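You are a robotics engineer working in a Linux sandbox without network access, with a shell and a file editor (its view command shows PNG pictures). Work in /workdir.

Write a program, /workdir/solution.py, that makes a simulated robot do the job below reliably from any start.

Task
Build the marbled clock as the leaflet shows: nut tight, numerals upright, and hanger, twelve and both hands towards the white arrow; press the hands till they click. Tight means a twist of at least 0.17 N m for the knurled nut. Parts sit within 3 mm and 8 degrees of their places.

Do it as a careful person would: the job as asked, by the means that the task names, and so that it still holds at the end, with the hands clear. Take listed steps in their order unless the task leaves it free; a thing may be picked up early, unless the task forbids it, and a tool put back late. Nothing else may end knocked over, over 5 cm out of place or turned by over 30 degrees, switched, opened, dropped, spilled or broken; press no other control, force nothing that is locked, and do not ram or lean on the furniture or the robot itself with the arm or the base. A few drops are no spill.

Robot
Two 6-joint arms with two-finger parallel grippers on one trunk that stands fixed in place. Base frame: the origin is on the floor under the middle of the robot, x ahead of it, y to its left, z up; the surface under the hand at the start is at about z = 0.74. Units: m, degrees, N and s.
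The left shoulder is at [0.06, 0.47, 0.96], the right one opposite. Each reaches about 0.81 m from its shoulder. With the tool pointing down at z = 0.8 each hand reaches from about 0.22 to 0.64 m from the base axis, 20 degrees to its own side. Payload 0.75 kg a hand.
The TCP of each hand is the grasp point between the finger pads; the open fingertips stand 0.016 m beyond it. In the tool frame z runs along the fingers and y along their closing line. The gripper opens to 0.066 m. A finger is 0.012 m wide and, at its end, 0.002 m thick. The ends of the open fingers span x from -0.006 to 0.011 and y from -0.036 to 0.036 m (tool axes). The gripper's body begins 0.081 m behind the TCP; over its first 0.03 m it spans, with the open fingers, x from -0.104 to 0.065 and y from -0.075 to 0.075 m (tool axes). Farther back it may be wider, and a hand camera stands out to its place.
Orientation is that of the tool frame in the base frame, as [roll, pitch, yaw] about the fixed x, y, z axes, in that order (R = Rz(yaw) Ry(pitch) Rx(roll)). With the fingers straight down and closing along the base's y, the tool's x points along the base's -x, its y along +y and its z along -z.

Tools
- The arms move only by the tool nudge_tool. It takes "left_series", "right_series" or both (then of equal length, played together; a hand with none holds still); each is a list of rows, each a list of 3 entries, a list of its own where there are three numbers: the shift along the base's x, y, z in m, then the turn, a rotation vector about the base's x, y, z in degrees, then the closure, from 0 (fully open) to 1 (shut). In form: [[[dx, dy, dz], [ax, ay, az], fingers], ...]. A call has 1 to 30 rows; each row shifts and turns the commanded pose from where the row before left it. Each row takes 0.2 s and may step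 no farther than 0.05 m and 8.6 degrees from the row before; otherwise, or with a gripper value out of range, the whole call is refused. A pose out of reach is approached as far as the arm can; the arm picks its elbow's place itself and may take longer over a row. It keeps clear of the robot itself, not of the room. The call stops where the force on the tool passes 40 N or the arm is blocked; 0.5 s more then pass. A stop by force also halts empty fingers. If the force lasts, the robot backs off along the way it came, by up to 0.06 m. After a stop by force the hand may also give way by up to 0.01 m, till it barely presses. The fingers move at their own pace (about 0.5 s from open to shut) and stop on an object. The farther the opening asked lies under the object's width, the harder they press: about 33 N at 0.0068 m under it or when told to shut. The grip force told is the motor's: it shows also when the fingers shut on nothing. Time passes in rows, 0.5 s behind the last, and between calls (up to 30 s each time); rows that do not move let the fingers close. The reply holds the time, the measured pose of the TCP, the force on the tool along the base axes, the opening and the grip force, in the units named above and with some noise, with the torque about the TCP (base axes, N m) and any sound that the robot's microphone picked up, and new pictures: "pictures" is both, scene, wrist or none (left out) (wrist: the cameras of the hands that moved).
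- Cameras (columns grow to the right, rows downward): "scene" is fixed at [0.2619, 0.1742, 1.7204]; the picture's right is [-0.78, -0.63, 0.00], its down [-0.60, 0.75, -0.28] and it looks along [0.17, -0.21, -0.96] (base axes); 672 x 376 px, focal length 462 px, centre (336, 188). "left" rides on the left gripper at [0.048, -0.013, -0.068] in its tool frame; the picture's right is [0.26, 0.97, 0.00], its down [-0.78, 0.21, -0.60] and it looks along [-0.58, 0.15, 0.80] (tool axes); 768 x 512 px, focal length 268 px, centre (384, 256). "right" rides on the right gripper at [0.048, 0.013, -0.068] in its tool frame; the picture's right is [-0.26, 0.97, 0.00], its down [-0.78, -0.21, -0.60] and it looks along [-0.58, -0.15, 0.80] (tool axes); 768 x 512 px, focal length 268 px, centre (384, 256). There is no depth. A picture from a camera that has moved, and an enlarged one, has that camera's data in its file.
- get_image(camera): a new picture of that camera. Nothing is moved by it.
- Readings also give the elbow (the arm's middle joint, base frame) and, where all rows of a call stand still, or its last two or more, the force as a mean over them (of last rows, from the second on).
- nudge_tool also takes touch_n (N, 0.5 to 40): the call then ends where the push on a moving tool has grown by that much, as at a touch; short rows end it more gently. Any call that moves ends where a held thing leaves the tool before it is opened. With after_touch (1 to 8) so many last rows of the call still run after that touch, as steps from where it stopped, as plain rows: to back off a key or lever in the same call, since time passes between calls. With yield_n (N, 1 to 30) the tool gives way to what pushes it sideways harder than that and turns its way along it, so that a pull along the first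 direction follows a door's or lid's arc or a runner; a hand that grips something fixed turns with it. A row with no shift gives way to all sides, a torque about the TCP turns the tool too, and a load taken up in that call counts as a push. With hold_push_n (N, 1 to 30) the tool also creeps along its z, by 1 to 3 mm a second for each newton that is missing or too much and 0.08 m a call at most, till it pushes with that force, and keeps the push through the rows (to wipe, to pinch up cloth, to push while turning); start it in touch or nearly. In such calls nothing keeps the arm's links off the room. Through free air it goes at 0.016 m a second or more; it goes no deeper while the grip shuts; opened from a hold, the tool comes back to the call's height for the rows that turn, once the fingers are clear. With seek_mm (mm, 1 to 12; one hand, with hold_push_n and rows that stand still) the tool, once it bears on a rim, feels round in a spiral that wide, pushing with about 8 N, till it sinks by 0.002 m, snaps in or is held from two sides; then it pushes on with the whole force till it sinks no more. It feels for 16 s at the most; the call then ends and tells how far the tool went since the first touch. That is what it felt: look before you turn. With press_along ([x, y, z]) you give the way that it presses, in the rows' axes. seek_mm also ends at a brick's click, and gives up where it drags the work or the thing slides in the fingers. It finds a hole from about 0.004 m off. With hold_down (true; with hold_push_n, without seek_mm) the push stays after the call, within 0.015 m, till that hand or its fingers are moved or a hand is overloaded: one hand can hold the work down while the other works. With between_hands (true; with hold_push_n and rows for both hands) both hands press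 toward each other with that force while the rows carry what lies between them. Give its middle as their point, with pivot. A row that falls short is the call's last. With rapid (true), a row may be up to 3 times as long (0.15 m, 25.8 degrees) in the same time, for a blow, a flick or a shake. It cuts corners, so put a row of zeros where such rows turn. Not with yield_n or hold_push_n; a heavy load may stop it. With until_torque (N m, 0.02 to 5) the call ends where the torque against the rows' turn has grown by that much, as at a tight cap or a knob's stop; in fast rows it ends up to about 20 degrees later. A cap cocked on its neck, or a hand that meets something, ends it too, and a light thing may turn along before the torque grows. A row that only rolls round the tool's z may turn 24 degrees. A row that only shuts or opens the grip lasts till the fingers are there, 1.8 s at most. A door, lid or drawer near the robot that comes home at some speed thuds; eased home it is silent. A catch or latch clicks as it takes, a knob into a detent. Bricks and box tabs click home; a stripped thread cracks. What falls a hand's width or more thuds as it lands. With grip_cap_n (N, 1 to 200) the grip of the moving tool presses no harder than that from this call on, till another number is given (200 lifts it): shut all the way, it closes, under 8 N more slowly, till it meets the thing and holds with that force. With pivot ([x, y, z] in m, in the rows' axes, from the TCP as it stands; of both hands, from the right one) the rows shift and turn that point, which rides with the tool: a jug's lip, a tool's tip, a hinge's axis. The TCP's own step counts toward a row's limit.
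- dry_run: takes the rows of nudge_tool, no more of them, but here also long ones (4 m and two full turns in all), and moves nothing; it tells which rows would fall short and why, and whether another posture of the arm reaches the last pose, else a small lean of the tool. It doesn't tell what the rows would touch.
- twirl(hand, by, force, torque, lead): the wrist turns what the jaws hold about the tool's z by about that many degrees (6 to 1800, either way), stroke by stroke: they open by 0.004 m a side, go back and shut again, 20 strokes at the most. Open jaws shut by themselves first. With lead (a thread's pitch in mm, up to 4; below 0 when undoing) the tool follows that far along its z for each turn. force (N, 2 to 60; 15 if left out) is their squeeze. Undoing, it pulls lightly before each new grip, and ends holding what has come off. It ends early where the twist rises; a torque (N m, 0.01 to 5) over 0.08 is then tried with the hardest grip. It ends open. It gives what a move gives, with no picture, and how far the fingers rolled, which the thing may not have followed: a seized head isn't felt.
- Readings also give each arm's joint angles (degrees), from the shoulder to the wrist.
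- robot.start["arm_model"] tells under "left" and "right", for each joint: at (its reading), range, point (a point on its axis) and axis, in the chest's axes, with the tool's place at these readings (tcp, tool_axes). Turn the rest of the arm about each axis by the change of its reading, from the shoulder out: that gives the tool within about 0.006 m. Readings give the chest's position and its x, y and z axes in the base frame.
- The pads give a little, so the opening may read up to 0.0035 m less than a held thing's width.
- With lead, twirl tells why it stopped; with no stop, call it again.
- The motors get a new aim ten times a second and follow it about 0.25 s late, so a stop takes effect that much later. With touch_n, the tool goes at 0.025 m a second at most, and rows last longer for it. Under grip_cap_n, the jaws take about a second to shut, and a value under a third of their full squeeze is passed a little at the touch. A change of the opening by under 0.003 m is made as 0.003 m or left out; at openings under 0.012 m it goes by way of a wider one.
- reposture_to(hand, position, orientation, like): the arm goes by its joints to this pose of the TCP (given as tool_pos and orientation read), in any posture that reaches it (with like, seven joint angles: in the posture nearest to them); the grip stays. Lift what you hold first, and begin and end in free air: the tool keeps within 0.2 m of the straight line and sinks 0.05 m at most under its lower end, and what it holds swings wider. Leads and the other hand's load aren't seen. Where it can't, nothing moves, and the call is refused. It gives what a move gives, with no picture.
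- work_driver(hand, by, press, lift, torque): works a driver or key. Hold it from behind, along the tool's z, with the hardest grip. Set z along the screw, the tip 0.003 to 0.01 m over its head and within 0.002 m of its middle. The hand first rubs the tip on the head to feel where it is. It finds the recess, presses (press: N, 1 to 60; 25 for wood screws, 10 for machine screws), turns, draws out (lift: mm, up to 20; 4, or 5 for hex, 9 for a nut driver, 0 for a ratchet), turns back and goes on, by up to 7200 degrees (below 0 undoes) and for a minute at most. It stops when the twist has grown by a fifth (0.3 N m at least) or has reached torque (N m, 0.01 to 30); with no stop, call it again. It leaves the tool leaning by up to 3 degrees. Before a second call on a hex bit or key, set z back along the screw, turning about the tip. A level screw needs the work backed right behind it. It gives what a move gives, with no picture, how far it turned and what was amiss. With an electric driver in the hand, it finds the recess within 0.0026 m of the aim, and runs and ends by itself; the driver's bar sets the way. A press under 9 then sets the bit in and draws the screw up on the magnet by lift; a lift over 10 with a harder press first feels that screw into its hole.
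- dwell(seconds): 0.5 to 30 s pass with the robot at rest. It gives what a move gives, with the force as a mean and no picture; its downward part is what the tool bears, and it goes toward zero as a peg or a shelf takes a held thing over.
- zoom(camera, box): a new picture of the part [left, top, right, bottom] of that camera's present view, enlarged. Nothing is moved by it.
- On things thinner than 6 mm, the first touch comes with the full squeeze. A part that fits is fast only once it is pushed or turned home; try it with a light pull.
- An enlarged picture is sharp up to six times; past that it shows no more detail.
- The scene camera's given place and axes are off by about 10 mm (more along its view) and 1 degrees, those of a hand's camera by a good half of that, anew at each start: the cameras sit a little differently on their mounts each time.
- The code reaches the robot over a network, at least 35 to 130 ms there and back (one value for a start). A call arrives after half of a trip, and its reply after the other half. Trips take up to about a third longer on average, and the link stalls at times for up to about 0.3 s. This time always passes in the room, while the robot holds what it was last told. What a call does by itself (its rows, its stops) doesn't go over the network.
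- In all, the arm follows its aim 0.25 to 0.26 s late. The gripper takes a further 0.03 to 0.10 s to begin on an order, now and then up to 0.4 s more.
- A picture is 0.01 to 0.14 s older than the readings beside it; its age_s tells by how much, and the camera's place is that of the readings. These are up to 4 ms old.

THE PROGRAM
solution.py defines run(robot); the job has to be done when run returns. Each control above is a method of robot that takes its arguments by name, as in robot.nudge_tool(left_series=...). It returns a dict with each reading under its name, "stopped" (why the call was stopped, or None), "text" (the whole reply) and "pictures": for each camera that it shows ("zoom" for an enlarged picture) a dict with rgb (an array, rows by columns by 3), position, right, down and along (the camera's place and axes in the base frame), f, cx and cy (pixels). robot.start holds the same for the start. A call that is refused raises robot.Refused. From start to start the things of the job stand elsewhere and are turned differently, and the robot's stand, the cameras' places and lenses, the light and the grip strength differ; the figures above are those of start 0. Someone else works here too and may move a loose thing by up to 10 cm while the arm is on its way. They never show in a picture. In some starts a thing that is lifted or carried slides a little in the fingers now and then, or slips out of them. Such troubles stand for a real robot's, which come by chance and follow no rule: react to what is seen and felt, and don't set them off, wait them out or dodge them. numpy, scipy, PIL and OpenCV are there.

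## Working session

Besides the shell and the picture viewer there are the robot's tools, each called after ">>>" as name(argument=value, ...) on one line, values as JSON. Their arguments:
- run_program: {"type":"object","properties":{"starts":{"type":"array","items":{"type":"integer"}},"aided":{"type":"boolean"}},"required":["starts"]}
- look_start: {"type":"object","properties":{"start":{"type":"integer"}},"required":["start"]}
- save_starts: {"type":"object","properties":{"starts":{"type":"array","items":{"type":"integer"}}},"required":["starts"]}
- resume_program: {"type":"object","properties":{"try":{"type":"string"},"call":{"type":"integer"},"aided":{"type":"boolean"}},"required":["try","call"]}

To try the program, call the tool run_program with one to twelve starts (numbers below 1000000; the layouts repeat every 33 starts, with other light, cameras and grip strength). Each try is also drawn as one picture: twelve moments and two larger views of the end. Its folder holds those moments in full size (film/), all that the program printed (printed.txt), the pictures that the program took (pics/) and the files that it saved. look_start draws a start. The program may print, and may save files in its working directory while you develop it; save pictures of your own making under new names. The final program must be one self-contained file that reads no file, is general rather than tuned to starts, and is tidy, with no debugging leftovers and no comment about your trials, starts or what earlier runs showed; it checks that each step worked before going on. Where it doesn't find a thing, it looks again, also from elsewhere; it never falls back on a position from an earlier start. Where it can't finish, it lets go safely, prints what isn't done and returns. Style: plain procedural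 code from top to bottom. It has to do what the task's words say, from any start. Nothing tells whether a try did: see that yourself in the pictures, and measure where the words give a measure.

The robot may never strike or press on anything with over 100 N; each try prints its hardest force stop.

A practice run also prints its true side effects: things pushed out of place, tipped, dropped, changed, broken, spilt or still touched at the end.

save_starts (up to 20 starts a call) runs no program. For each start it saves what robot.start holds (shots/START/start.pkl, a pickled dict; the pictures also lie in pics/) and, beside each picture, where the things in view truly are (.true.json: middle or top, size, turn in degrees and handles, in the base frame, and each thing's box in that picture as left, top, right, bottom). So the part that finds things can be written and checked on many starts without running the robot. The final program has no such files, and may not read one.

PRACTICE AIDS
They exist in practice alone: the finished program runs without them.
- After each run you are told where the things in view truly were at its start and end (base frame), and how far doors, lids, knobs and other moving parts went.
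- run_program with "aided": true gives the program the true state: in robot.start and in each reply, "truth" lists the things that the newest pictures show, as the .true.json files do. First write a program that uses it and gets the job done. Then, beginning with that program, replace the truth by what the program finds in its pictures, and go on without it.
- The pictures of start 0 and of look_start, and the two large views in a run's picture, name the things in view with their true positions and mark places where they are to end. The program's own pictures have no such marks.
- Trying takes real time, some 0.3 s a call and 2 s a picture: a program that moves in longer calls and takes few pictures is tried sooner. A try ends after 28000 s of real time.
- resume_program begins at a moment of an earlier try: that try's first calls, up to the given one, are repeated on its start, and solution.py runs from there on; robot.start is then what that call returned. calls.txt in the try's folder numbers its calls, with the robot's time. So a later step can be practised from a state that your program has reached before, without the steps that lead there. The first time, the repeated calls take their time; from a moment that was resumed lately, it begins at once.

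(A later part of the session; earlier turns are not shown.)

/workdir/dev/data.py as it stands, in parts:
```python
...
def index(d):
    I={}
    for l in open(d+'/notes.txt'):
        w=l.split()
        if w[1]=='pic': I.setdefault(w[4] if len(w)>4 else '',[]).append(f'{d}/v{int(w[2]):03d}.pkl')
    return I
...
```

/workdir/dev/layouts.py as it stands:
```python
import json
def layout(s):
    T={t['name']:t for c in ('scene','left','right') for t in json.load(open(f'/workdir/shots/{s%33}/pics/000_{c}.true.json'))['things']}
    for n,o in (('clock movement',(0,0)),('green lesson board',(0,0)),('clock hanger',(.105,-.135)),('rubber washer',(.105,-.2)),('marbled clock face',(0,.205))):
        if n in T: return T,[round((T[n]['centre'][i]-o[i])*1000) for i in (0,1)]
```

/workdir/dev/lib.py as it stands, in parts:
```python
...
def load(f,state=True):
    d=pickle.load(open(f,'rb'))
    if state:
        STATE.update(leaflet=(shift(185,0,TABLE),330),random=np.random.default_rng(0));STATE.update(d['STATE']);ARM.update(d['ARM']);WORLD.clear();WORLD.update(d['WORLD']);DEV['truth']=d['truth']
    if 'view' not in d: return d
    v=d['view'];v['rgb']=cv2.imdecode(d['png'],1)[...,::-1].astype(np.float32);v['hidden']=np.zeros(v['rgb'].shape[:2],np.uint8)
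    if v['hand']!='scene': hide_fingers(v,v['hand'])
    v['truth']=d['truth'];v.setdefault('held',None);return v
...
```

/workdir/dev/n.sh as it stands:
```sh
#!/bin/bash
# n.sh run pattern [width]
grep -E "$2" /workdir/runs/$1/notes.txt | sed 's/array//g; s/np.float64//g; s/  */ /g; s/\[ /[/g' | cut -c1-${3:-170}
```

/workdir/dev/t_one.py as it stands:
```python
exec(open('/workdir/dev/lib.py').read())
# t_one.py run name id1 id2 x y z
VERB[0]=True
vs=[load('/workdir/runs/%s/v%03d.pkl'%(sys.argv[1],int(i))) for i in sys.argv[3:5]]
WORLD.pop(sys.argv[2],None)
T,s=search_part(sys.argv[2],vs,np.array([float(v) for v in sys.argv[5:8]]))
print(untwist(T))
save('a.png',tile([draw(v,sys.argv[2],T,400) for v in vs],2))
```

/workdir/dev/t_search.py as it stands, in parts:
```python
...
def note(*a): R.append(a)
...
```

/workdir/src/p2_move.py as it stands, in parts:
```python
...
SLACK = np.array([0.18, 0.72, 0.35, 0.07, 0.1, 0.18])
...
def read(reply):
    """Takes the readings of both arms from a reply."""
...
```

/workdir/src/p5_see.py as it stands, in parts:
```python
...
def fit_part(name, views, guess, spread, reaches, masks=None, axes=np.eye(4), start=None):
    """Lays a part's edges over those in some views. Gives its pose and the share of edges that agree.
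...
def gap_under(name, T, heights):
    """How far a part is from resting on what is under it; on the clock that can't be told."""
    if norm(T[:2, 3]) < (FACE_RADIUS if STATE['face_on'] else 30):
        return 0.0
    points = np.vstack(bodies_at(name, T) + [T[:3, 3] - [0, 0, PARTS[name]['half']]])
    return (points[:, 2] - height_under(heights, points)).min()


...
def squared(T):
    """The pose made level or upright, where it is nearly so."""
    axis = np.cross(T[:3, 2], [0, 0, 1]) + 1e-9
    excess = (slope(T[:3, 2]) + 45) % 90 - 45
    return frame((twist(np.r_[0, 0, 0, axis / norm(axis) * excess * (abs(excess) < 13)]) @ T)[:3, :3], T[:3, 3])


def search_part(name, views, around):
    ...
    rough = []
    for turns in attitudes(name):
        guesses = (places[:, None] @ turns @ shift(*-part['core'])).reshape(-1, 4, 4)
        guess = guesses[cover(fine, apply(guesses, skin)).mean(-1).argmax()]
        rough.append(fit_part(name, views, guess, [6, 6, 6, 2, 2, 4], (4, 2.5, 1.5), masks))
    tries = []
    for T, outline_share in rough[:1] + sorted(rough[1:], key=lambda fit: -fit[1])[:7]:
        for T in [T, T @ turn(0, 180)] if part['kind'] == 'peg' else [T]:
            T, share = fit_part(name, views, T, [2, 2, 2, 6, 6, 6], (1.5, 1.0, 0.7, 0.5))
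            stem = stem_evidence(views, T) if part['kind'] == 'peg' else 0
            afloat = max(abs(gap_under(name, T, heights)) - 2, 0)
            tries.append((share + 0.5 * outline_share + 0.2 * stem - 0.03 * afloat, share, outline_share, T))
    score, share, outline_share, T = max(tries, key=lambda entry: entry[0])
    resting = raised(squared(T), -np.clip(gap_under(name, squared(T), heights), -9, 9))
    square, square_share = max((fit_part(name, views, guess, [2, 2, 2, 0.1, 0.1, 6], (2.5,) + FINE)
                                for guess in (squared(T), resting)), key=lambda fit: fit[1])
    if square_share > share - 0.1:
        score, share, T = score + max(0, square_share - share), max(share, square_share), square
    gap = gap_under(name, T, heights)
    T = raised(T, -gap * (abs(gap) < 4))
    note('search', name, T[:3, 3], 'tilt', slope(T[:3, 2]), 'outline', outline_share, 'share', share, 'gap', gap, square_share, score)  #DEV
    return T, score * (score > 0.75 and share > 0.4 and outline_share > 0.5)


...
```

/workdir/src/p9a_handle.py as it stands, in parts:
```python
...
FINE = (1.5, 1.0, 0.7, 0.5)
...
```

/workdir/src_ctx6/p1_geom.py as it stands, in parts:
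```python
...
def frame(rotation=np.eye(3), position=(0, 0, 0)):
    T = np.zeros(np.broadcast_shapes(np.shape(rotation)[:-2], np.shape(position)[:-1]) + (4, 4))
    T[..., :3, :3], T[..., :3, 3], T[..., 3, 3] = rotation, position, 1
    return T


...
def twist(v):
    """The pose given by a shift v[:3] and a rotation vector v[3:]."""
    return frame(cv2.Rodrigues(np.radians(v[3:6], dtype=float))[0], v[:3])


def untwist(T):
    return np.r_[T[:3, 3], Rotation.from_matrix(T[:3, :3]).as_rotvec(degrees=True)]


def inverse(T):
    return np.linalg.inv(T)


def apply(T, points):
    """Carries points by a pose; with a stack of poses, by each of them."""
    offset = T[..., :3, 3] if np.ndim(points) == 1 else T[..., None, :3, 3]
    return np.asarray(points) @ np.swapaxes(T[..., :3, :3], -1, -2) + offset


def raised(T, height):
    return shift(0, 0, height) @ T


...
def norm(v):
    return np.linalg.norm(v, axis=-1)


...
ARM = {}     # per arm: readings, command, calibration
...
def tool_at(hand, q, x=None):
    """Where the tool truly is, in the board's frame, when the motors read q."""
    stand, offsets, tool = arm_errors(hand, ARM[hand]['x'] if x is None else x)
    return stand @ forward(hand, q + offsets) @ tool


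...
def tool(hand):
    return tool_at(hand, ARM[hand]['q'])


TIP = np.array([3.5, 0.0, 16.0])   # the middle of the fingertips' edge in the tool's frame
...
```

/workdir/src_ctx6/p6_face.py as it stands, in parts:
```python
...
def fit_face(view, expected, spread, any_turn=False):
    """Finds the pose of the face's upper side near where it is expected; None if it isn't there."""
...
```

View /workdir/pics/a.png

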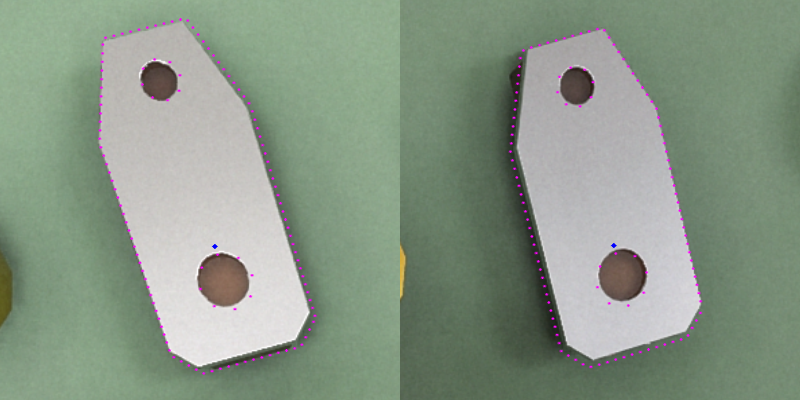

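```bash
cd /workdir && python3 - <<'EOF'
def sub(path, old, new, count=1):
    s = open(path).read()
    assert s.count(old) >= 1, (path, old)
    open(path, 'w').write(s.replace(old, new, count))
sub('src/p5_see.py', '''    resting = raised(squared(T), -np.clip(gap_under(name, squared(T), heights), -9, 9))
    square, square_share = max((fit_part(name, views, guess, [2, 2, 2, 0.1, 0.1, 6], (2.5,) + FINE)
                                for guess in (squared(T), resting)), key=lambda fit: fit[1])
    if square_share > share - 0.1:
        score, share, T = score + max(0, square_share - share), max(share, square_share), square
    gap = gap_under(name, T, heights)
    T = raised(T, -gap * (abs(gap) < 4))
''', '''    square, square_share = fit_part(name, views, squared(T), [2, 2, 2, 0.1, 0.1, 6], FINE)
    if square_share > share - 0.1:
        T = square
    gap = gap_under(name, T, heights)
    if 1.5 < abs(gap) < 9:   # it must rest on something: each view by itself then tells where
        fits = [fit_part(name, [view], raised(T, -gap), [3, 3, 0.1, 0.1, 0.1, 4], (4, 2.5) + FINE) for view in views]
        if abs(gap) < 4 or np.mean([fit[1] for fit in fits]) > share:
            T = frame(fits[0][0][:3, :3], np.mean([fit[0][:3, 3] for fit in fits], 0))
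            score += max(0, np.mean([fit[1] for fit in fits]) - share) / 2
    elif abs(gap) < 4:
        T = raised(T, -gap)
''')
sub('src/p5_see.py', "[2, 2, 2, 6, 6, 6], (1.5, 1.0, 0.7, 0.5))", "[2, 2, 2, 6, 6, 6], FINE)")
EOF
python3 dev/t_one.py 038_start21 hanger 17 19 105 -135 757; ls dev; head -30 dev/t_search.py
```

```text
search hanger [  91.56 -134.92  761.04] tilt 8.6 outline 0.89 share 0.45 gap 6.14 0.27 0.85
[  91.56 -134.92  761.04    8.03    3.1    -0.03]
ba.py
ba2.py
ba3.py
base0.py
data.py
fing.py
kin.py
last.sh
layouts.py
lib.py
mont.py
n.sh
numerals.pkl
off.py
ps.pkl
show.py
t_calib.py
t_leaf.py
t_neg.py
t_num.py
t_one.py
t_plan.py
t_search.py
t_survey.py
t_why.py
exec(open('/workdir/dev/data.py').read())
names=sys.argv[1].split(',') if len(sys.argv)>1 else ['hanger','washer','nut','twelve','three','six','nine','hour','minute']
ims=[];R=[];OUT={};E=[];NU=[]
def note(*a): R.append(a)
for d in RUNS[:-1]:
    I=index(d)
    for n in names:
        V=[load(f) for f in I['zoom_'+n]];p,yaw,tilt=true(V[1],n,d);t=time.time()
        T,sc=search_part(n,V,p+np.r_[np.random.uniform(-6,6,2),0]);a=R[-1];OUT[d,n]=T
        b=np.vstack(bodies_at(n,T));c=(b.max(0)+b.min(0))/2
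        b=np.vstack(PARTS[n]['bodies']);c=apply(T,(b.max(0)+b.min(0))/2)
        e=c-p;E.append(e)
        bad=sc==0 or abs(a[4]-tilt)>6 and n!='nut' or abs(e).max()>2
        if n in PEGS:
            t=time.time();r={m:read_numeral(m,V,T) for m in PEGS};T=r[n][0];OUT[d,n]=T
            NU.append((r[n][1],max(r[m][1] for m in PEGS if m!=n),wrap(bearing(T[:3,0])-yaw),tilt,time.time()-t))
        if bad or a[6]<.6 or a[8]<.5 or '-v' in sys.argv:
            print(d[-2:],n,'err',e,'tilt %.0f/%.0f outl %.2f share %.2f gap %.1f rest %.2f sc %.2f'%(a[4],tilt,a[6],a[8],a[10],a[11],a[12]),'BAD' if bad else '')
            ims+=[label(draw(v,n,T,170,mask=colour_mask(v,n)),d[-2:]) for v in V]
pickle.dump(OUT,open('/tmp/fits.pkl','wb'))
print(np.mean(E,0),np.std(E,0));NU=np.array(NU)
if len(NU):
    up=NU[:,3]<10;print(NU[up].min(0),NU[up].max(0),NU[up].mean(0),NU[up].std(0));print(NU[~up])
if ims: save('a.png',tile(ims[:64],8))
```

```bash
cd /workdir && python3 - <<'EOF'
s = open('src/p5_see.py').read()
a, b = s.index("    square, square_share = fit_part(name, views, squared(T)"), s.index("    note('search'")
s = s[:a] + '''    gap = gap_under(name, squared(T), heights)
    resting = raised(squared(T), -gap * (abs(gap) < 9))
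    poses, shares = zip(*(fit_part(name, [view], resting, [3, 3, 0.1, 0.1, 0.1, 4], (4, 2.5) + FINE) for view in views))
    if np.mean(shares) > share - 0.1 and norm(poses[0][:3, 3] - poses[1][:3, 3]) < 4:
        T = poses[0] @ twist(untwist(inverse(poses[0]) @ poses[1]) / 2)
        score += max(0, np.mean(shares) - share) / 2
''' + s[b:]
s = s.replace("'gap', gap, square_share, score)", "'gap', gap, np.mean(shares), score)")
open('src/p5_see.py', 'w').write(s)
EOF
python3 dev/t_one.py 038_start21 hanger 17 19 105 -135 757; time python3 dev/t_search.py 2>&1 | tail -32 | cut -c1-150
```

```text
search hanger [  91.31 -134.96  760.94] tilt 0.03 outline 0.89 share 0.45 gap 6.14 0.76 0.92
[  91.31 -134.96  760.94    0.01    0.03    0.16]
35 minute err [-1.69  0.66  6.14] tilt 38/180 outl 0.78 share 0.44 gap -8.8 rest 0.17 sc 0.63 BAD
38 three err [ 0.8  -0.57 -0.51] tilt 180/180 outl 0.77 share 0.62 gap -135.5 rest 0.98 sc -2.62 BAD
40 six err [ 0.04  0.07 -0.  ] tilt 0/0 outl 1.00 share 0.50 gap -0.1 rest 0.58 sc 1.04 
42 three err [-0.04  1.14  1.61] tilt 180/180 outl 0.71 share 0.93 gap -68.4 rest 0.98 sc -0.60 BAD
46 twelve err [ 0.17 -0.22  0.06] tilt 180/180 outl 0.66 share 0.89 gap -99.1 rest 0.91 sc -1.48 BAD
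49 six err [-0.19  0.08  0.  ] tilt 0/0 outl 1.00 share 0.46 gap -0.8 rest 0.72 sc 1.09 
53 hour err [0.16 0.27 0.18] tilt 180/180 outl 0.94 share 0.84 gap -33.8 rest 0.87 sc 0.38 BAD
[0.16 0.02 0.23] [0.36 0.34 0.64]
[ 0.95  0.31 -1.13  0.    0.63] [0.98 0.79 1.25 0.   2.66] [ 0.97  0.63 -0.13  0.    1.4 ] [0.01 0.19 0.55 0.   0.54]
[[  0.     0.    77.27 180.     0.  ]
 [  0.93   0.75   0.76  42.     1.83]
 [  0.     0.    92.97 180.     0.  ]
 [  0.     0.    89.55  90.     0.  ]
 [  0.     0.    61.65 180.     0.  ]
 [  0.95   0.77  -0.34  42.     2.77]
 [  0.     0.    89.81  90.     0.  ]]
real	2m18.404s
user	2m0.414s
sys	0m6.316s
```

```bash
cd /workdir && cat dev/data.py dev/t_plan.py dev/t_why.py | cut -c1-220; grep -h leaflet runs/0{31,38}*/notes.txt | cut -c1-100 | head -16
```

```text
exec(open('/workdir/dev/lib.py').read());exec(open('/workdir/dev/layouts.py').read())
NAMES = {'hanger': 'clock hanger', 'washer': 'rubber washer', 'face': 'marbled clock face', 'nut': 'knurled nut', 'hour': 'hour hand', 'minute': 'minute hand',
         'twelve': 'numeral twelve peg', 'three': 'numeral three peg', 'six': 'numeral six peg', 'nine': 'numeral nine peg', 'movement': 'clock movement'}
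RUNS=sorted(glob.glob('/workdir/runs/026_*'))+['/workdir/runs/025_start34']
def index(d):
    I={}
    for l in open(d+'/notes.txt'):
        w=l.split()
        if w[1]=='pic': I.setdefault(w[4] if len(w)>4 else '',[]).append(f'{d}/v{int(w[2]):03d}.pkl')
    return I
def true(view,name,d):
    t=view['truth'][NAMES[name]];c=layout(int(d.split('start')[-1]))[1]
    return np.array(t['centre'])*1000-[*c,0],wrap(t['yaw']+90),t['tilt']
def wide(f):
    """a stored wide view with the calibration that followed it"""
    n=int(f[-7:-4]);g=f[:-7]+'%03d.pkl'%(n+1);v=load(f);calibrate(v);return v
exec(open('/workdir/dev/data.py').read())
names=['hanger','washer','face','nut','twelve','three','six','nine','hour','minute']
F=pickle.load(open('/tmp/fits.pkl','rb'));L=pickle.load(open('/tmp/leaf.pkl','rb'));R=[]
def note(*a): R.append(a)
def go(n,aside=False):
    out=n[:3]+('(%d)'%slope(WORLD[n][:3,2]) if slope(WORLD[n][:3,2])>15 else '')+':'
    for k in range(5):
        h,G,true,S,on=plan(n,aside,0);r=R[-1]
        if h is None: return out+'NONE'
        ARM[h]['grip']=inverse(G);seat,a=best_target(h,n,seats(n));st,b=best_target(h,n,S,on)
        out+='%s%.0f'%(h[0],r[4])
        if true and not aside and a<=b: return out if k or r[4]>4 else ''
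        out+='>' if true else '~'
        if toppling(n,st): st=shift(*st[:2,3],752+PARTS[n]['half'])@turn(2,bearing(st[:3,0]));out+='T'
        WORLD[n]=st
        if aside: return ''  if r[4]<15 else out
    return out+'LOOP'
for d in RUNS[:-1]:
    I=index(d);load(I['zoom_minute'][1]);WORLD.clear();STATE['leaflet']=L[d]
    for n in names: WORLD[n]=F[d,n] if n!='face' else shift(0,205,790)@turn(2,25)
    line=[];t=time.time()
    for n in names:
        if n=='face': line+=[go(m,True) for m in names[3:] if norm(WORLD[m][:2,3])<110]
        line.append(go(n))
        WORLD[n]=seats(n)[0]
        if n=='nut': WORLD[n]=shift(0,0,786.5)
        if n=='face': STATE['face_on']=True
    print(d[-2:],*[l for l in line if l],'%.0fs'%(time.time()-t))
exec(open('/workdir/dev/data.py').read())
names=['hanger','washer','face','nut','twelve','three','six','nine','hour','minute']
F=pickle.load(open('/tmp/fits.pkl','rb'))
def why(n,P):
    G,pref=grasps(n);room=room_for(n);T=P@G;ok=(T[:,2,2]<-.3)&(abs(T[:,2,1])<.17);T=T[ok]
    ends,roots=finger_points(*widths(n))
    def gap(p,h): X=apply(T,p);return (X[...,2]-height_under(h,X)).min(-1)
    least=-2.2 if PARTS[n]['half']<2 else .2
    a,b,c=gap(ends,room[0])>least,gap(roots,room[1])>3,gap(GRIPPER,room[2])>5
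    e=np.isfinite(effort('right',T))|np.isfinite(effort('left',T));L=(90-slope(T[:,:3,0])).round()
    return 'n %d ends %d roots %d body %d reach %d all %d'%(ok.sum(),a.sum(),b.sum(),c.sum(),e.sum(),(a&b&c&e).sum()),sorted(set(L[a&b&c&e].astype(int).tolist()))[:12]
for s,n in [(35,'minute'),(53,'hour'),(38,'three'),(42,'three'),(39,'hour'),(40,'minute'),(55,'hour'),(42,'nut'),(64,'nut'),(60,'hanger')]:
    d='/workdir/runs/026_start%d'%s;I=index(d);load(I['zoom_minute'][1]);WORLD.clear()
    for m in names: WORLD[m]=F[d,m] if m!='face' else shift(0,205,790)@turn(2,25)
    T=WORLD[n];print(s,n,layout(s)[1],T[:3,3].round(),'axis',T[:3,2].round(1),'x',T[:3,0].round(1),*why(n,T))
    S,top=stages(n,room_for(n))
    if top.any():
        c=pair_costs(n,S[top],grasps(n)[0],room_for(n));G=grasps(n)[0];j=np.isfinite(c.min((0,1)))
        print('   topple',top.sum(),[(round(slope(-G[k,:3,2])),round(90-slope((T@G[k])[:3,0]))) for k in np.nonzero(j)[0] if slope(-G[k,:3,2])>100][:10])
 109.7 leaflet [207.75 105.04 740.     0.     0.    -1.5 ] 2.29 0
 117.7 leaflet [206.27 -41.94 740.     0.     0.    -1.  ] 2.27 0
 111.7 leaflet [222.84  32.07 740.     0.     0.    -1.5 ] 2.38 0
 107.7 leaflet [213.04  64.7  740.     0.     0.     3.5 ] 2.38 0
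 114.5 leaflet [215.89  33.14 740.     0.     0.    -5.  ] 2.38 0
 109.5 leaflet [185.49  14.1  740.     0.     0.    -2.  ] 2.38 0
 112.2 leaflet [221.02 -39.07 740.     0.     0.     1.5 ] 2.38 0
 106.8 leaflet [192.15  52.86 740.     0.     0.     2.  ] 2.41 0
 121.4 leaflet [207.96 113.04 740.     0.     0.    -1.5 ] 2.3 0
 126.3 leaflet [205.39 -34.94 740.     0.     0.    -1.  ] 2.38 0
 118.5 leaflet [213.22  61.7  740.     0.     0.     3.5 ] 2.38 0
 125.0 leaflet [216.66  38.11 740.     0.     0.    -5.5 ] 2.38 0
 121.2 leaflet [181.56  16.09 740.     0.     0.    -2.  ] 2.38 0
 122.9 leaflet [221.27 -41.94 740.     0.     0.    -1.  ] 2.38 0
 124.6 leaflet [221.1  -42.06 740.     0.     0.     1.5 ] 2.38 0
 115.1 leaflet [192.19  51.86 740.     0.     0.     2.  ] 2.41 0
```

```bash
cd /workdir && ls /tmp/leaf.pkl && sed -i "s/        V=\[load(f) for f in I\['zoom_'+n\]\];/        V=[load(f) for f in I['zoom_'+n]];STATE['leaflet']=pickle.load(open('\/tmp\/leaf.pkl','rb'))[d];/" dev/t_search.py && cp /tmp/leaf.pkl dev/leaf.pkl && (time python3 dev/t_search.py 2>&1 | head -8 | cut -c1-150) && cp /tmp/fits.pkl dev/fits.pkl && python3 dev/t_plan.py; cat dev/t_plan.py >/dev/null; python3 -c "
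import pickle;L=pickle.load(open('/tmp/leaf.pkl','rb'));print([(int(d[-2:])%33,round(v[0][0,3])) for d,v in L.items()])"
```

```text
/tmp/leaf.pkl
40 six err [ 0.05  0.07 -0.  ] tilt 0/0 outl 1.00 share 0.49 gap -0.1 rest 0.57 sc 1.03 
46 hour err [36.74 18.22 41.79] tilt 45/0 outl 0.17 share 0.23 gap 18.9 rest 0.30 sc -0.16 BAD
49 six err [-0.19  0.07  0.01] tilt 0/0 outl 1.00 share 0.46 gap -0.8 rest 0.71 sc 1.09 
[0.52 0.18 0.55] [3.51 1.77 4.  ]
[ 0.95  0.31 -1.09  0.    0.59] [0.98 0.79 1.28 0.   3.72] [ 0.97  0.63 -0.13  0.    1.64] [0.01 0.19 0.53 0.   0.8 ]
[[  0.     0.    77.3  180.     0.  ]
 [  0.93   0.75   0.73  42.     1.73]
 [  0.     0.    93.3  180.     0.  ]
35 min(179):r35~r23>Tr3 17s
38 thr(179):r18>r5 nin(41):r10>l2 14s
39 han:r4 six:l8 hou(89):l76~l66~l66~l66~l66~LOOP 20s
40 min(89):r78~r66~r66~r66~r66~LOOP 18s
42 nut(49):r18~l2 thr(179):l23>r6 30s
44 thr(90):r12>r6 20s
46 hou(45):l21> twe(179):r23>r6 16s
49 han:r7>l0 nin(41):r12~l1 20s
53 six(90):r13>r5 hou(179):r44~r25>Tr2 15s
55 hou(89):l79~l66~l66~l66~l66~LOOP 21s
60 han:r11>l1 was:r7>l1 nin:r6>l1 13s
64 nut(90):r12~r5 six:r6 hou:l5 18s
[(2, 206), (5, 198), (6, 225), (7, 197), (9, 221), (11, 211), (13, 218), (16, 196), (20, 219), (22, 227), (27, 186), (31, 207)]
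real	2m26.215s
user	2m2.583s
sys	0m5.762s
```

```bash
cd /workdir && for s in 27 10 3 24; do dev/n.sh 038_start$s 'picked face|lower| face \[|REPLY|STEP face' 130 | sed -n '/picked face/,/STEP face/p' | cut -c1-110 | grep -v STEP | tail -n +3; echo; done
```

```text
 517.2 face [-3.59 0.66 824.46 0.42 0.29 1.66] 50 22 106
 524.0 REPLY left stopped in row 5 (left hand): the held thing left the tool; the commanded pose is now the me
 524.0 lower 0 wanted 26.5 height 32.03 off [1.83 -1.59] F [1.7 0.1 1.4]
 532.2 face [-0.81 0.24 782.17 0.17 0.13 -1.1 ] 96 25 170
 532.2 face [-0.82 0.21 782.15 0.22 0.12 -1.08] 97 25 171

 726.2 face [-2.57 3.6 815.84 0.75 0.23 1.77] 50 21 86
 734.2 lower 0 wanted 26.5 height 26.67 off [1.15 -1.62] F [-4.4 5.5 1.3]
 735.6 lower 0 wanted 19.67 height 20.19 off [0.32 -1. ] F [-1. 1.1 3. ]
 737.0 lower 0 wanted 13.19 height 17.4 off [1.32 -1.22] F [-2.3 4.1 5.2]
 740.0 lower 1 wanted 10.4 height 11.34 off [0.59 -0.21] F [-0.1 -1.2 2.9]
 741.4 lower 1 wanted 4.34 height 5.38 off [0.61 -0.1 ] F [-0.5 -0.5 2.2]
 742.6 lower 1 wanted -1.62 height -0.49 off [0.95 -0.09] F [-0.7 2.6 4.6]
 743.4 lower 1 wanted -3 height -0.5 off [1.09 -0.16] F [-3.9 4.9 5.6]
 750.1 face [1.1 -0.98 781.78 0.32 0. 2.01] 84 35 166
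 750.1 face [1.09 -0.95 781.76 0.28 -0.01 1.98] 84 35 167

 369.5 face [-2.89 5.08 820.8 1.2 -0.25 2.78] 51 10 90
 377.9 lower 0 wanted 26.5 height 26.97 off [0.37 -0.28] F [1.1 -1.8 3.2]
 379.3 lower 0 wanted 19.97 height 20.2 off [0.52 0.4 ] F [-0.4 -0.1 2.5]
 380.7 lower 0 wanted 13.2 height 14.23 off [0.67 -0.96] F [-0.1 -0.9 2.2]
 381.9 lower 0 wanted 7.23 height 8.43 off [0.22 -0.08] F [1.7 -1.4 3. ]
 383.0 lower 0 wanted 1.43 height 1.08 off [-0.07 0.75] F [1. 0.6 3.6]
 384.2 lower 0 wanted -3 height -0.68 off [0.59 0.95] F [-2.3 1.4 6.5]
 390.5 face [-0.02 -0.05 782.42 0.43 0.29 0.57] 95 16 174
 390.5 face [-0.07 -0.12 782.27 0.43 0.03 1.48] 96 5 178
 403.4 face [-0.1 0.23 781.8 -0.03 -0.13 1.27] 76 46 147
 403.4 face [-0.08 0.24 781.79 -0.01 -0.06 1.33] 78 45 148

 322.8 face [-1.09 1.41 822.87 0.3 0.14 1.37] 49 14 101
 331.6 lower 0 wanted 26.5 height 25.58 off [0.33 0.15] F [0.9 -1.6 3.6]
 333.1 lower 0 wanted 18.58 height 19.0 off [0.52 -0.36] F [-1.2 -0.2 4.1]
 334.5 lower 0 wanted 12.0 height 16.47 off [1.5 -0.4] F [0.5 -1.9 5.8]
 337.5 lower 1 wanted 9.47 height 9.48 off [-0.64 0.67] F [0.8 -2.1 3.2]
 338.9 lower 1 wanted 2.48 height 2.21 off [-0.37 0.58] F [0.6 -1.5 1.8]
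 340.1 lower 1 wanted -3 height -0.67 off [-0.21 0.57] F [-1.7 0.6 4.9]
 346.6 face [-0.04 -0.89 782.23 0.18 0.72 0.91] 91 18 163
 346.6 face [-0.03 -0.86 782.24 0.14 0.75 0.88] 92 19 162
```

```bash
cd /workdir && cat > dev/t_face.py <<'EOF'
exec(open('/workdir/dev/data.py').read())
for d in sorted(glob.glob('/workdir/runs/%s_*'%sys.argv[1])):
    I=index(d)
    for f in I.get('held_face',[]):
        v=load(f);h=v['hand'];g=tool(h)@ARM[h]['grip'];T=fit_face(v,g,[3,3,3,4,4,3])
        t=v['truth'].get('marbled clock face');c=layout(int(d.split('start')[-1]))[1]
        print(d[-2:],f[-7:-4],'pred',untwist(g).round(1),'diff',None if T is None else untwist(inverse(g)@T).round(1),'true',(np.array(t['centre'])*1000-[*c,-4]).round(),t['tilt'],'op',ARM[h]['opening'])
EOF
python3 dev/t_face.py 038 | sed 's/  */ /g'
```

```text
t0 140 pred [ -0.3 205.3 821.5 0. -0.1 24.9] diff [ 0.4 -0.2 1.4 -0.6 0.1 -0.4] true [ 0. 205. 822.] 1 op 12.9
t0 142 pred [ -0.6 0.9 819.9 0.4 0.5 1.4] diff [ 0.1 -0.1 -0.1 -0.1 -0.1 -0. ] true [ 0. 1. 819.] 1 op 12.9
10 139 pred [ 0.6 204.6 824.3 -0.1 0.2 25. ] diff [-0.9 -0. 2. -4.5 -1.8 -3.2] true [ 0. 204. 826.] 5 op 12.8
10 141 pred [ -2.8 3.6 816.1 0.8 0.4 1.8] diff [ 0.3 -0. -0.3 -0.1 -0.2 -0. ] true [ -2. 3. 815.] 1 op 12.8
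24 076 pred [ -0.1 206.2 819.5 -0.3 0. 25.1] diff [-0.4 -0.2 1.7 -1.1 0. -1.1] true [ -1. 206. 821.] 1 op 12.8
24 078 pred [ -1.1 1.3 822.7 0.4 0.1 1.3] diff [-0. 0.1 0.2 -0.1 0.1 0. ] true [ -1. 1. 823.] 1 op 12.8
27 118 pred [ -1.3 204. 819.8 -0.3 -0.1 25. ] diff [ 0.3 -0.3 1.1 -0.3 0.2 -0.9] true [ -1. 204. 820.] 0 op 12.9
27 120 pred [ -3.7 0.7 824.2 0.3 0. 1.6] diff [ 0.1 -0. 0.3 0.1 0.3 0.1] true [ -4. 1. 824.] 1 op 12.9
t3 085 pred [ -0.3 204. 821.5 -0.5 0.3 24.8] diff [ 0.9 -0.7 1.6 -3.6 -0.2 -2. ] true [ -1. 204. 824.] 3 op 12.7
t3 087 pred [ -1.9 4.8 820.3 0.9 0.2 1.9] diff [-1.1 0.4 0.5 0.3 -0.5 1. ] true [ -3. 5. 821.] 2 op 12.7
t4 091 pred [ -2.9 206.8 819.8 0.3 0.5 25.6] diff [-0.4 0.4 -0.4 2.7 -1. -0. ] true [ -3. 207. 819.] 4 op 12.9
t4 093 pred [ -1.2 1.8 822.1 0.4 0.4 1.8] diff [-0. 0. -0.4 -1.1 0.5 -0. ] true [ -1. 1. 821.] 1 op 12.9
t8 103 pred [ -1.3 206.5 821.1 0.1 -0.1 25.4] diff [-0.3 -0.1 0.8 1.8 -0.6 -0. ] true [ -1. 206. 822.] 1 op 12.9
t8 105 pred [ -3.5 0.2 824.1 0.4 0.4 1.6] diff [-0.2 -0.2 0.1 0.4 -0.1 -0. ] true [ -3. 0. 823.] 1 op 12.9
```

```bash
cd /workdir && cat > dev/t_trace.py <<'EOF'
exec(open('/workdir/dev/lib.py').read())
# t_trace.py run pic t0 t1
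d='/workdir/runs/'+sys.argv[1];tr=pickle.load(open(d+'/end.pkl','rb'))['trace'];v=load(d+'/v%03d.pkl'%int(sys.argv[2]));h=v['hand']
p=ARM[h]['grip'][:3,3] if ARM[h]['holds'] else TIP
for k,hand,t,q,c,s,F,M,op,more in tr:
    if hand==h and float(sys.argv[3])<=t<=float(sys.argv[4]): print('%.1f'%t,apply(tool_at(h,q),p).round(1),'c-q',(c-q).round(2),'slack',(s/SLACK).round(1),more[:1])
print(q.round())
EOF
python3 dev/t_trace.py 038_start27 120 515 525 | sed 's/  */ /g'; python3 dev/t_trace.py 038_start10 141 724 736 | sed 's/  */ /g'
```

```text
517.2 [ -3.6 0.7 824.3] c-q [-0.14 -0.11 -0.57 -0.04 -0.17 -0.04] slack [ 1. 1. 1. -1. -1. 1.] (13,)
518.5 [ -0.8 2.8 814.1] c-q [-0.31 -0.47 -1.16 -0.39 -0.49 0.55] slack [-1. 1. -1. -1. -1. 1.] (2,)
519.3 [ 1.4 0.4 816.9] c-q [ 0.09 -2.11 -1.06 0.33 -0.26 -0.37] slack [ 1. -1. -1. -1. -1. 1.] (1,)
520.0 [ -0.1 -1.1 818.9] c-q [ 0.12 -2. -0.4 0.09 0.3 -0.44] slack [ 1. -1. 1. 1. 1. -1.] (1,)
520.8 [ 0. 0.6 818.7] c-q [ 0.18 -1.93 -0.37 -0.28 0.11 0.34] slack [ 1. -1. 1. -1. 1. 1.] (1,)
521.6 [ 0.1 0.8 818.7] c-q [ 0.17 -1.93 -0.34 -0.09 -0.37 0.36] slack [ 1. -1. 1. 1. -1. 1.] (1,)
522.3 [ -0.2 0.1 818.9] c-q [ 0.17 -1.91 -0.37 -0.33 -0.37 0.28] slack [ 1. -1. 1. 1. -1. 1.] (1,)
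524.0 [ 1.7 -1.6 813.8] c-q [ 0.19 -0.05 -0.21 -0.03 -0.26 0.26] slack [ 1. 1. 1. -1. -1. 1.] (6,)
524.8 [ 0.7 -1.9 813.5] c-q [ 0. -1.16 -0.7 -1.26 -0.2 0.77] slack [0. 0. 0. 0. 0. 0.] (1,)
[ -5. -10. 108. 1. 75. -139.]
726.2 [ -2.4 3.4 817.1] c-q [ 0.11 -0.48 -0.51 -0.05 0.11 -0.23] slack [ 1. 1. 1. -1. -1. 1.] (15,)
727.5 [ -0.2 1.2 816.3] c-q [-0.16 -0.47 -1.21 -0.09 0.17 -0.21] slack [-1. 1. -1. -1. -1. 1.] (1,)
728.5 [ -0.3 0.5 818. ] c-q [ 0.24 -1.98 -0.86 -0.55 -0.07 0.23] slack [ 1. -1. -1. -1. 1. -1.] (1,)
729.3 [ 0. -0.4 818.4] c-q [ 0.26 -2. -0.25 -0.3 0.04 0.42] slack [ 1. -1. 1. -1. -1. 1.] (1,)
730.3 [ -0.8 1.3 817.1] c-q [ 0.26 -1.99 -0.39 -0.35 0.07 0.36] slack [ 1. -1. 1. 1. 1. 1.] (1,)
731.0 [ -0.5 0.1 818.3] c-q [ 0.2 -1.91 -0.56 -0.15 -0.05 0.21] slack [ 1. -1. 1. -1. -1. 1.] (1,)
731.9 [ -0.5 -0. 818.5] c-q [ 0.21 -1.86 -0.63 -0.29 0.04 0.19] slack [ 1. -1. 1. -1. -1. 1.] (1,)
732.6 [ -0.6 -0. 818.7] c-q [ 0.2 -1.83 -0.64 -0.48 0.02 0.2 ] slack [ 1. -1. 1. -1. -1. 1.] (1,)
734.2 [ 0.9 -1.6 809. ] c-q [-0.2 -0.68 -0.89 -0.12 -0.1 0.12] slack [-1. 1. -1. -1. -1. 1.] (5,)
735.6 [ 0.1 -1. 802.5] c-q [-0.14 -0.44 -0.5 -0.24 0.12 0.41] slack [-1. 1. 1. -1. -1. 1.] (4,)
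[ -5. -10. 108. -0. 75. -110.]
```

```bash
cd /workdir && cat > dev/landings.py <<'EOF'
import glob,re,sys
# per part: each landing's final height and offset
for d in sorted(glob.glob('/workdir/runs/%s_*'%sys.argv[1])):
    name=None;rows={}
    for l in open(d+'/notes.txt'):
        w=l.replace('[',' ').replace(']',' ').split()
        if len(w)<2: continue
        if w[1]=='pic' and w[-1].startswith('over_'): name=w[-1][5:];rows.setdefault(name,[]).append({})
        if w[1]=='lower': rows[name][-1][int(w[2])]=(float(w[6]),float(w[8]),float(w[9]))
    for n,rs in rows.items():
        if n in sys.argv[2].split(','): print(d.split('start')[1],n,' | '.join(' '.join('%.0f(%.1f,%.1f)'%v for v in r.values()) for r in rs))
EOF
python3 dev/landings.py 038 hanger,hour,minute,washer | sort -k2,2 -s
```

```text
0 hanger 20(0.7,-0.1) 22(1.7,1.4) 2(1.0,-1.1)
10 hanger 35(1.5,0.9) 33(2.1,2.2) 29(1.6,0.7) 33(3.6,3.8) 26(0.8,1.7) 24(2.9,2.0) 23(1.7,1.6) | 4(0.5,0.4) 4(1.1,1.4) 4(0.5,-0.0) 4(0.9,1.4) 4(0.7,0.2) 4(1.1,1.5) 4(0.9,1.3) | 23(1.1,1.2) 24(1.2,1.1) 4(1.0,-0.4) 4(1.4,1.4) 4(-0.6,-0.8) 4(1.1,1.1) 4(1.4,1.4) | -0(0.6,0.1)
24 hanger 23(2.2,1.3) 16(1.2,1.5) 4(0.6,0.3) 3(1.5,1.6)
27 hanger 25(2.1,-1.4) 1(0.4,0.1)
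3 hanger 13(-0.4,-0.1) 9(-0.9,1.0) 2(0.4,1.1)
4 hanger 23(1.4,-2.5) 3(0.7,-1.3) 3(1.3,-1.5)
8 hanger 2(1.1,-0.7) 3(0.4,-0.9)
0 hour 8(0.6,-0.1) 9(0.4,0.7) 1(0.5,0.0)
10 hour 10(0.3,0.8) 10(1.1,0.8) 9(1.4,-0.1) 9(0.4,0.0) 2(0.1,0.3)
24 hour 10(0.9,-0.9) 8(1.0,-0.2) 8(1.4,-1.0) 1(1.4,-0.5)
27 hour 9(-0.2,1.4) 1(0.4,0.8)
3 hour 1(0.8,-0.5)
8 hour 1(0.1,0.1)
0 minute 5(1.7,3.0) 5(-0.4,0.1) 5(1.6,1.9) 5(2.2,2.5) 4(1.0,-0.1) 1(1.1,-0.2)
10 minute 4(2.4,2.6) 1(0.3,-0.3)
24 minute 4(1.5,-1.4) 4(0.6,-1.1) 0(1.1,0.1)
27 minute 1(0.5,0.2)
3 minute -2(1.0,-0.2)
0 washer 27(0.5,0.3) 5(-0.1,0.7) -1(-0.9,-0.8)
10 washer 16(0.7,2.0) 16(1.3,2.8) 16(2.0,2.5) | -3(-0.4,-0.8)
24 washer -2(-0.7,0.9)
27 washer 28(2.3,1.1) 14(1.5,0.4) -1(1.0,1.1)
3 washer 15(-1.6,-0.5) 15(-1.9,-0.6) 12(-1.2,-0.4)
4 washer 24(-1.9,-0.6) -1(-1.2,-0.6)
8 washer -3(-1.4,0.9)
```

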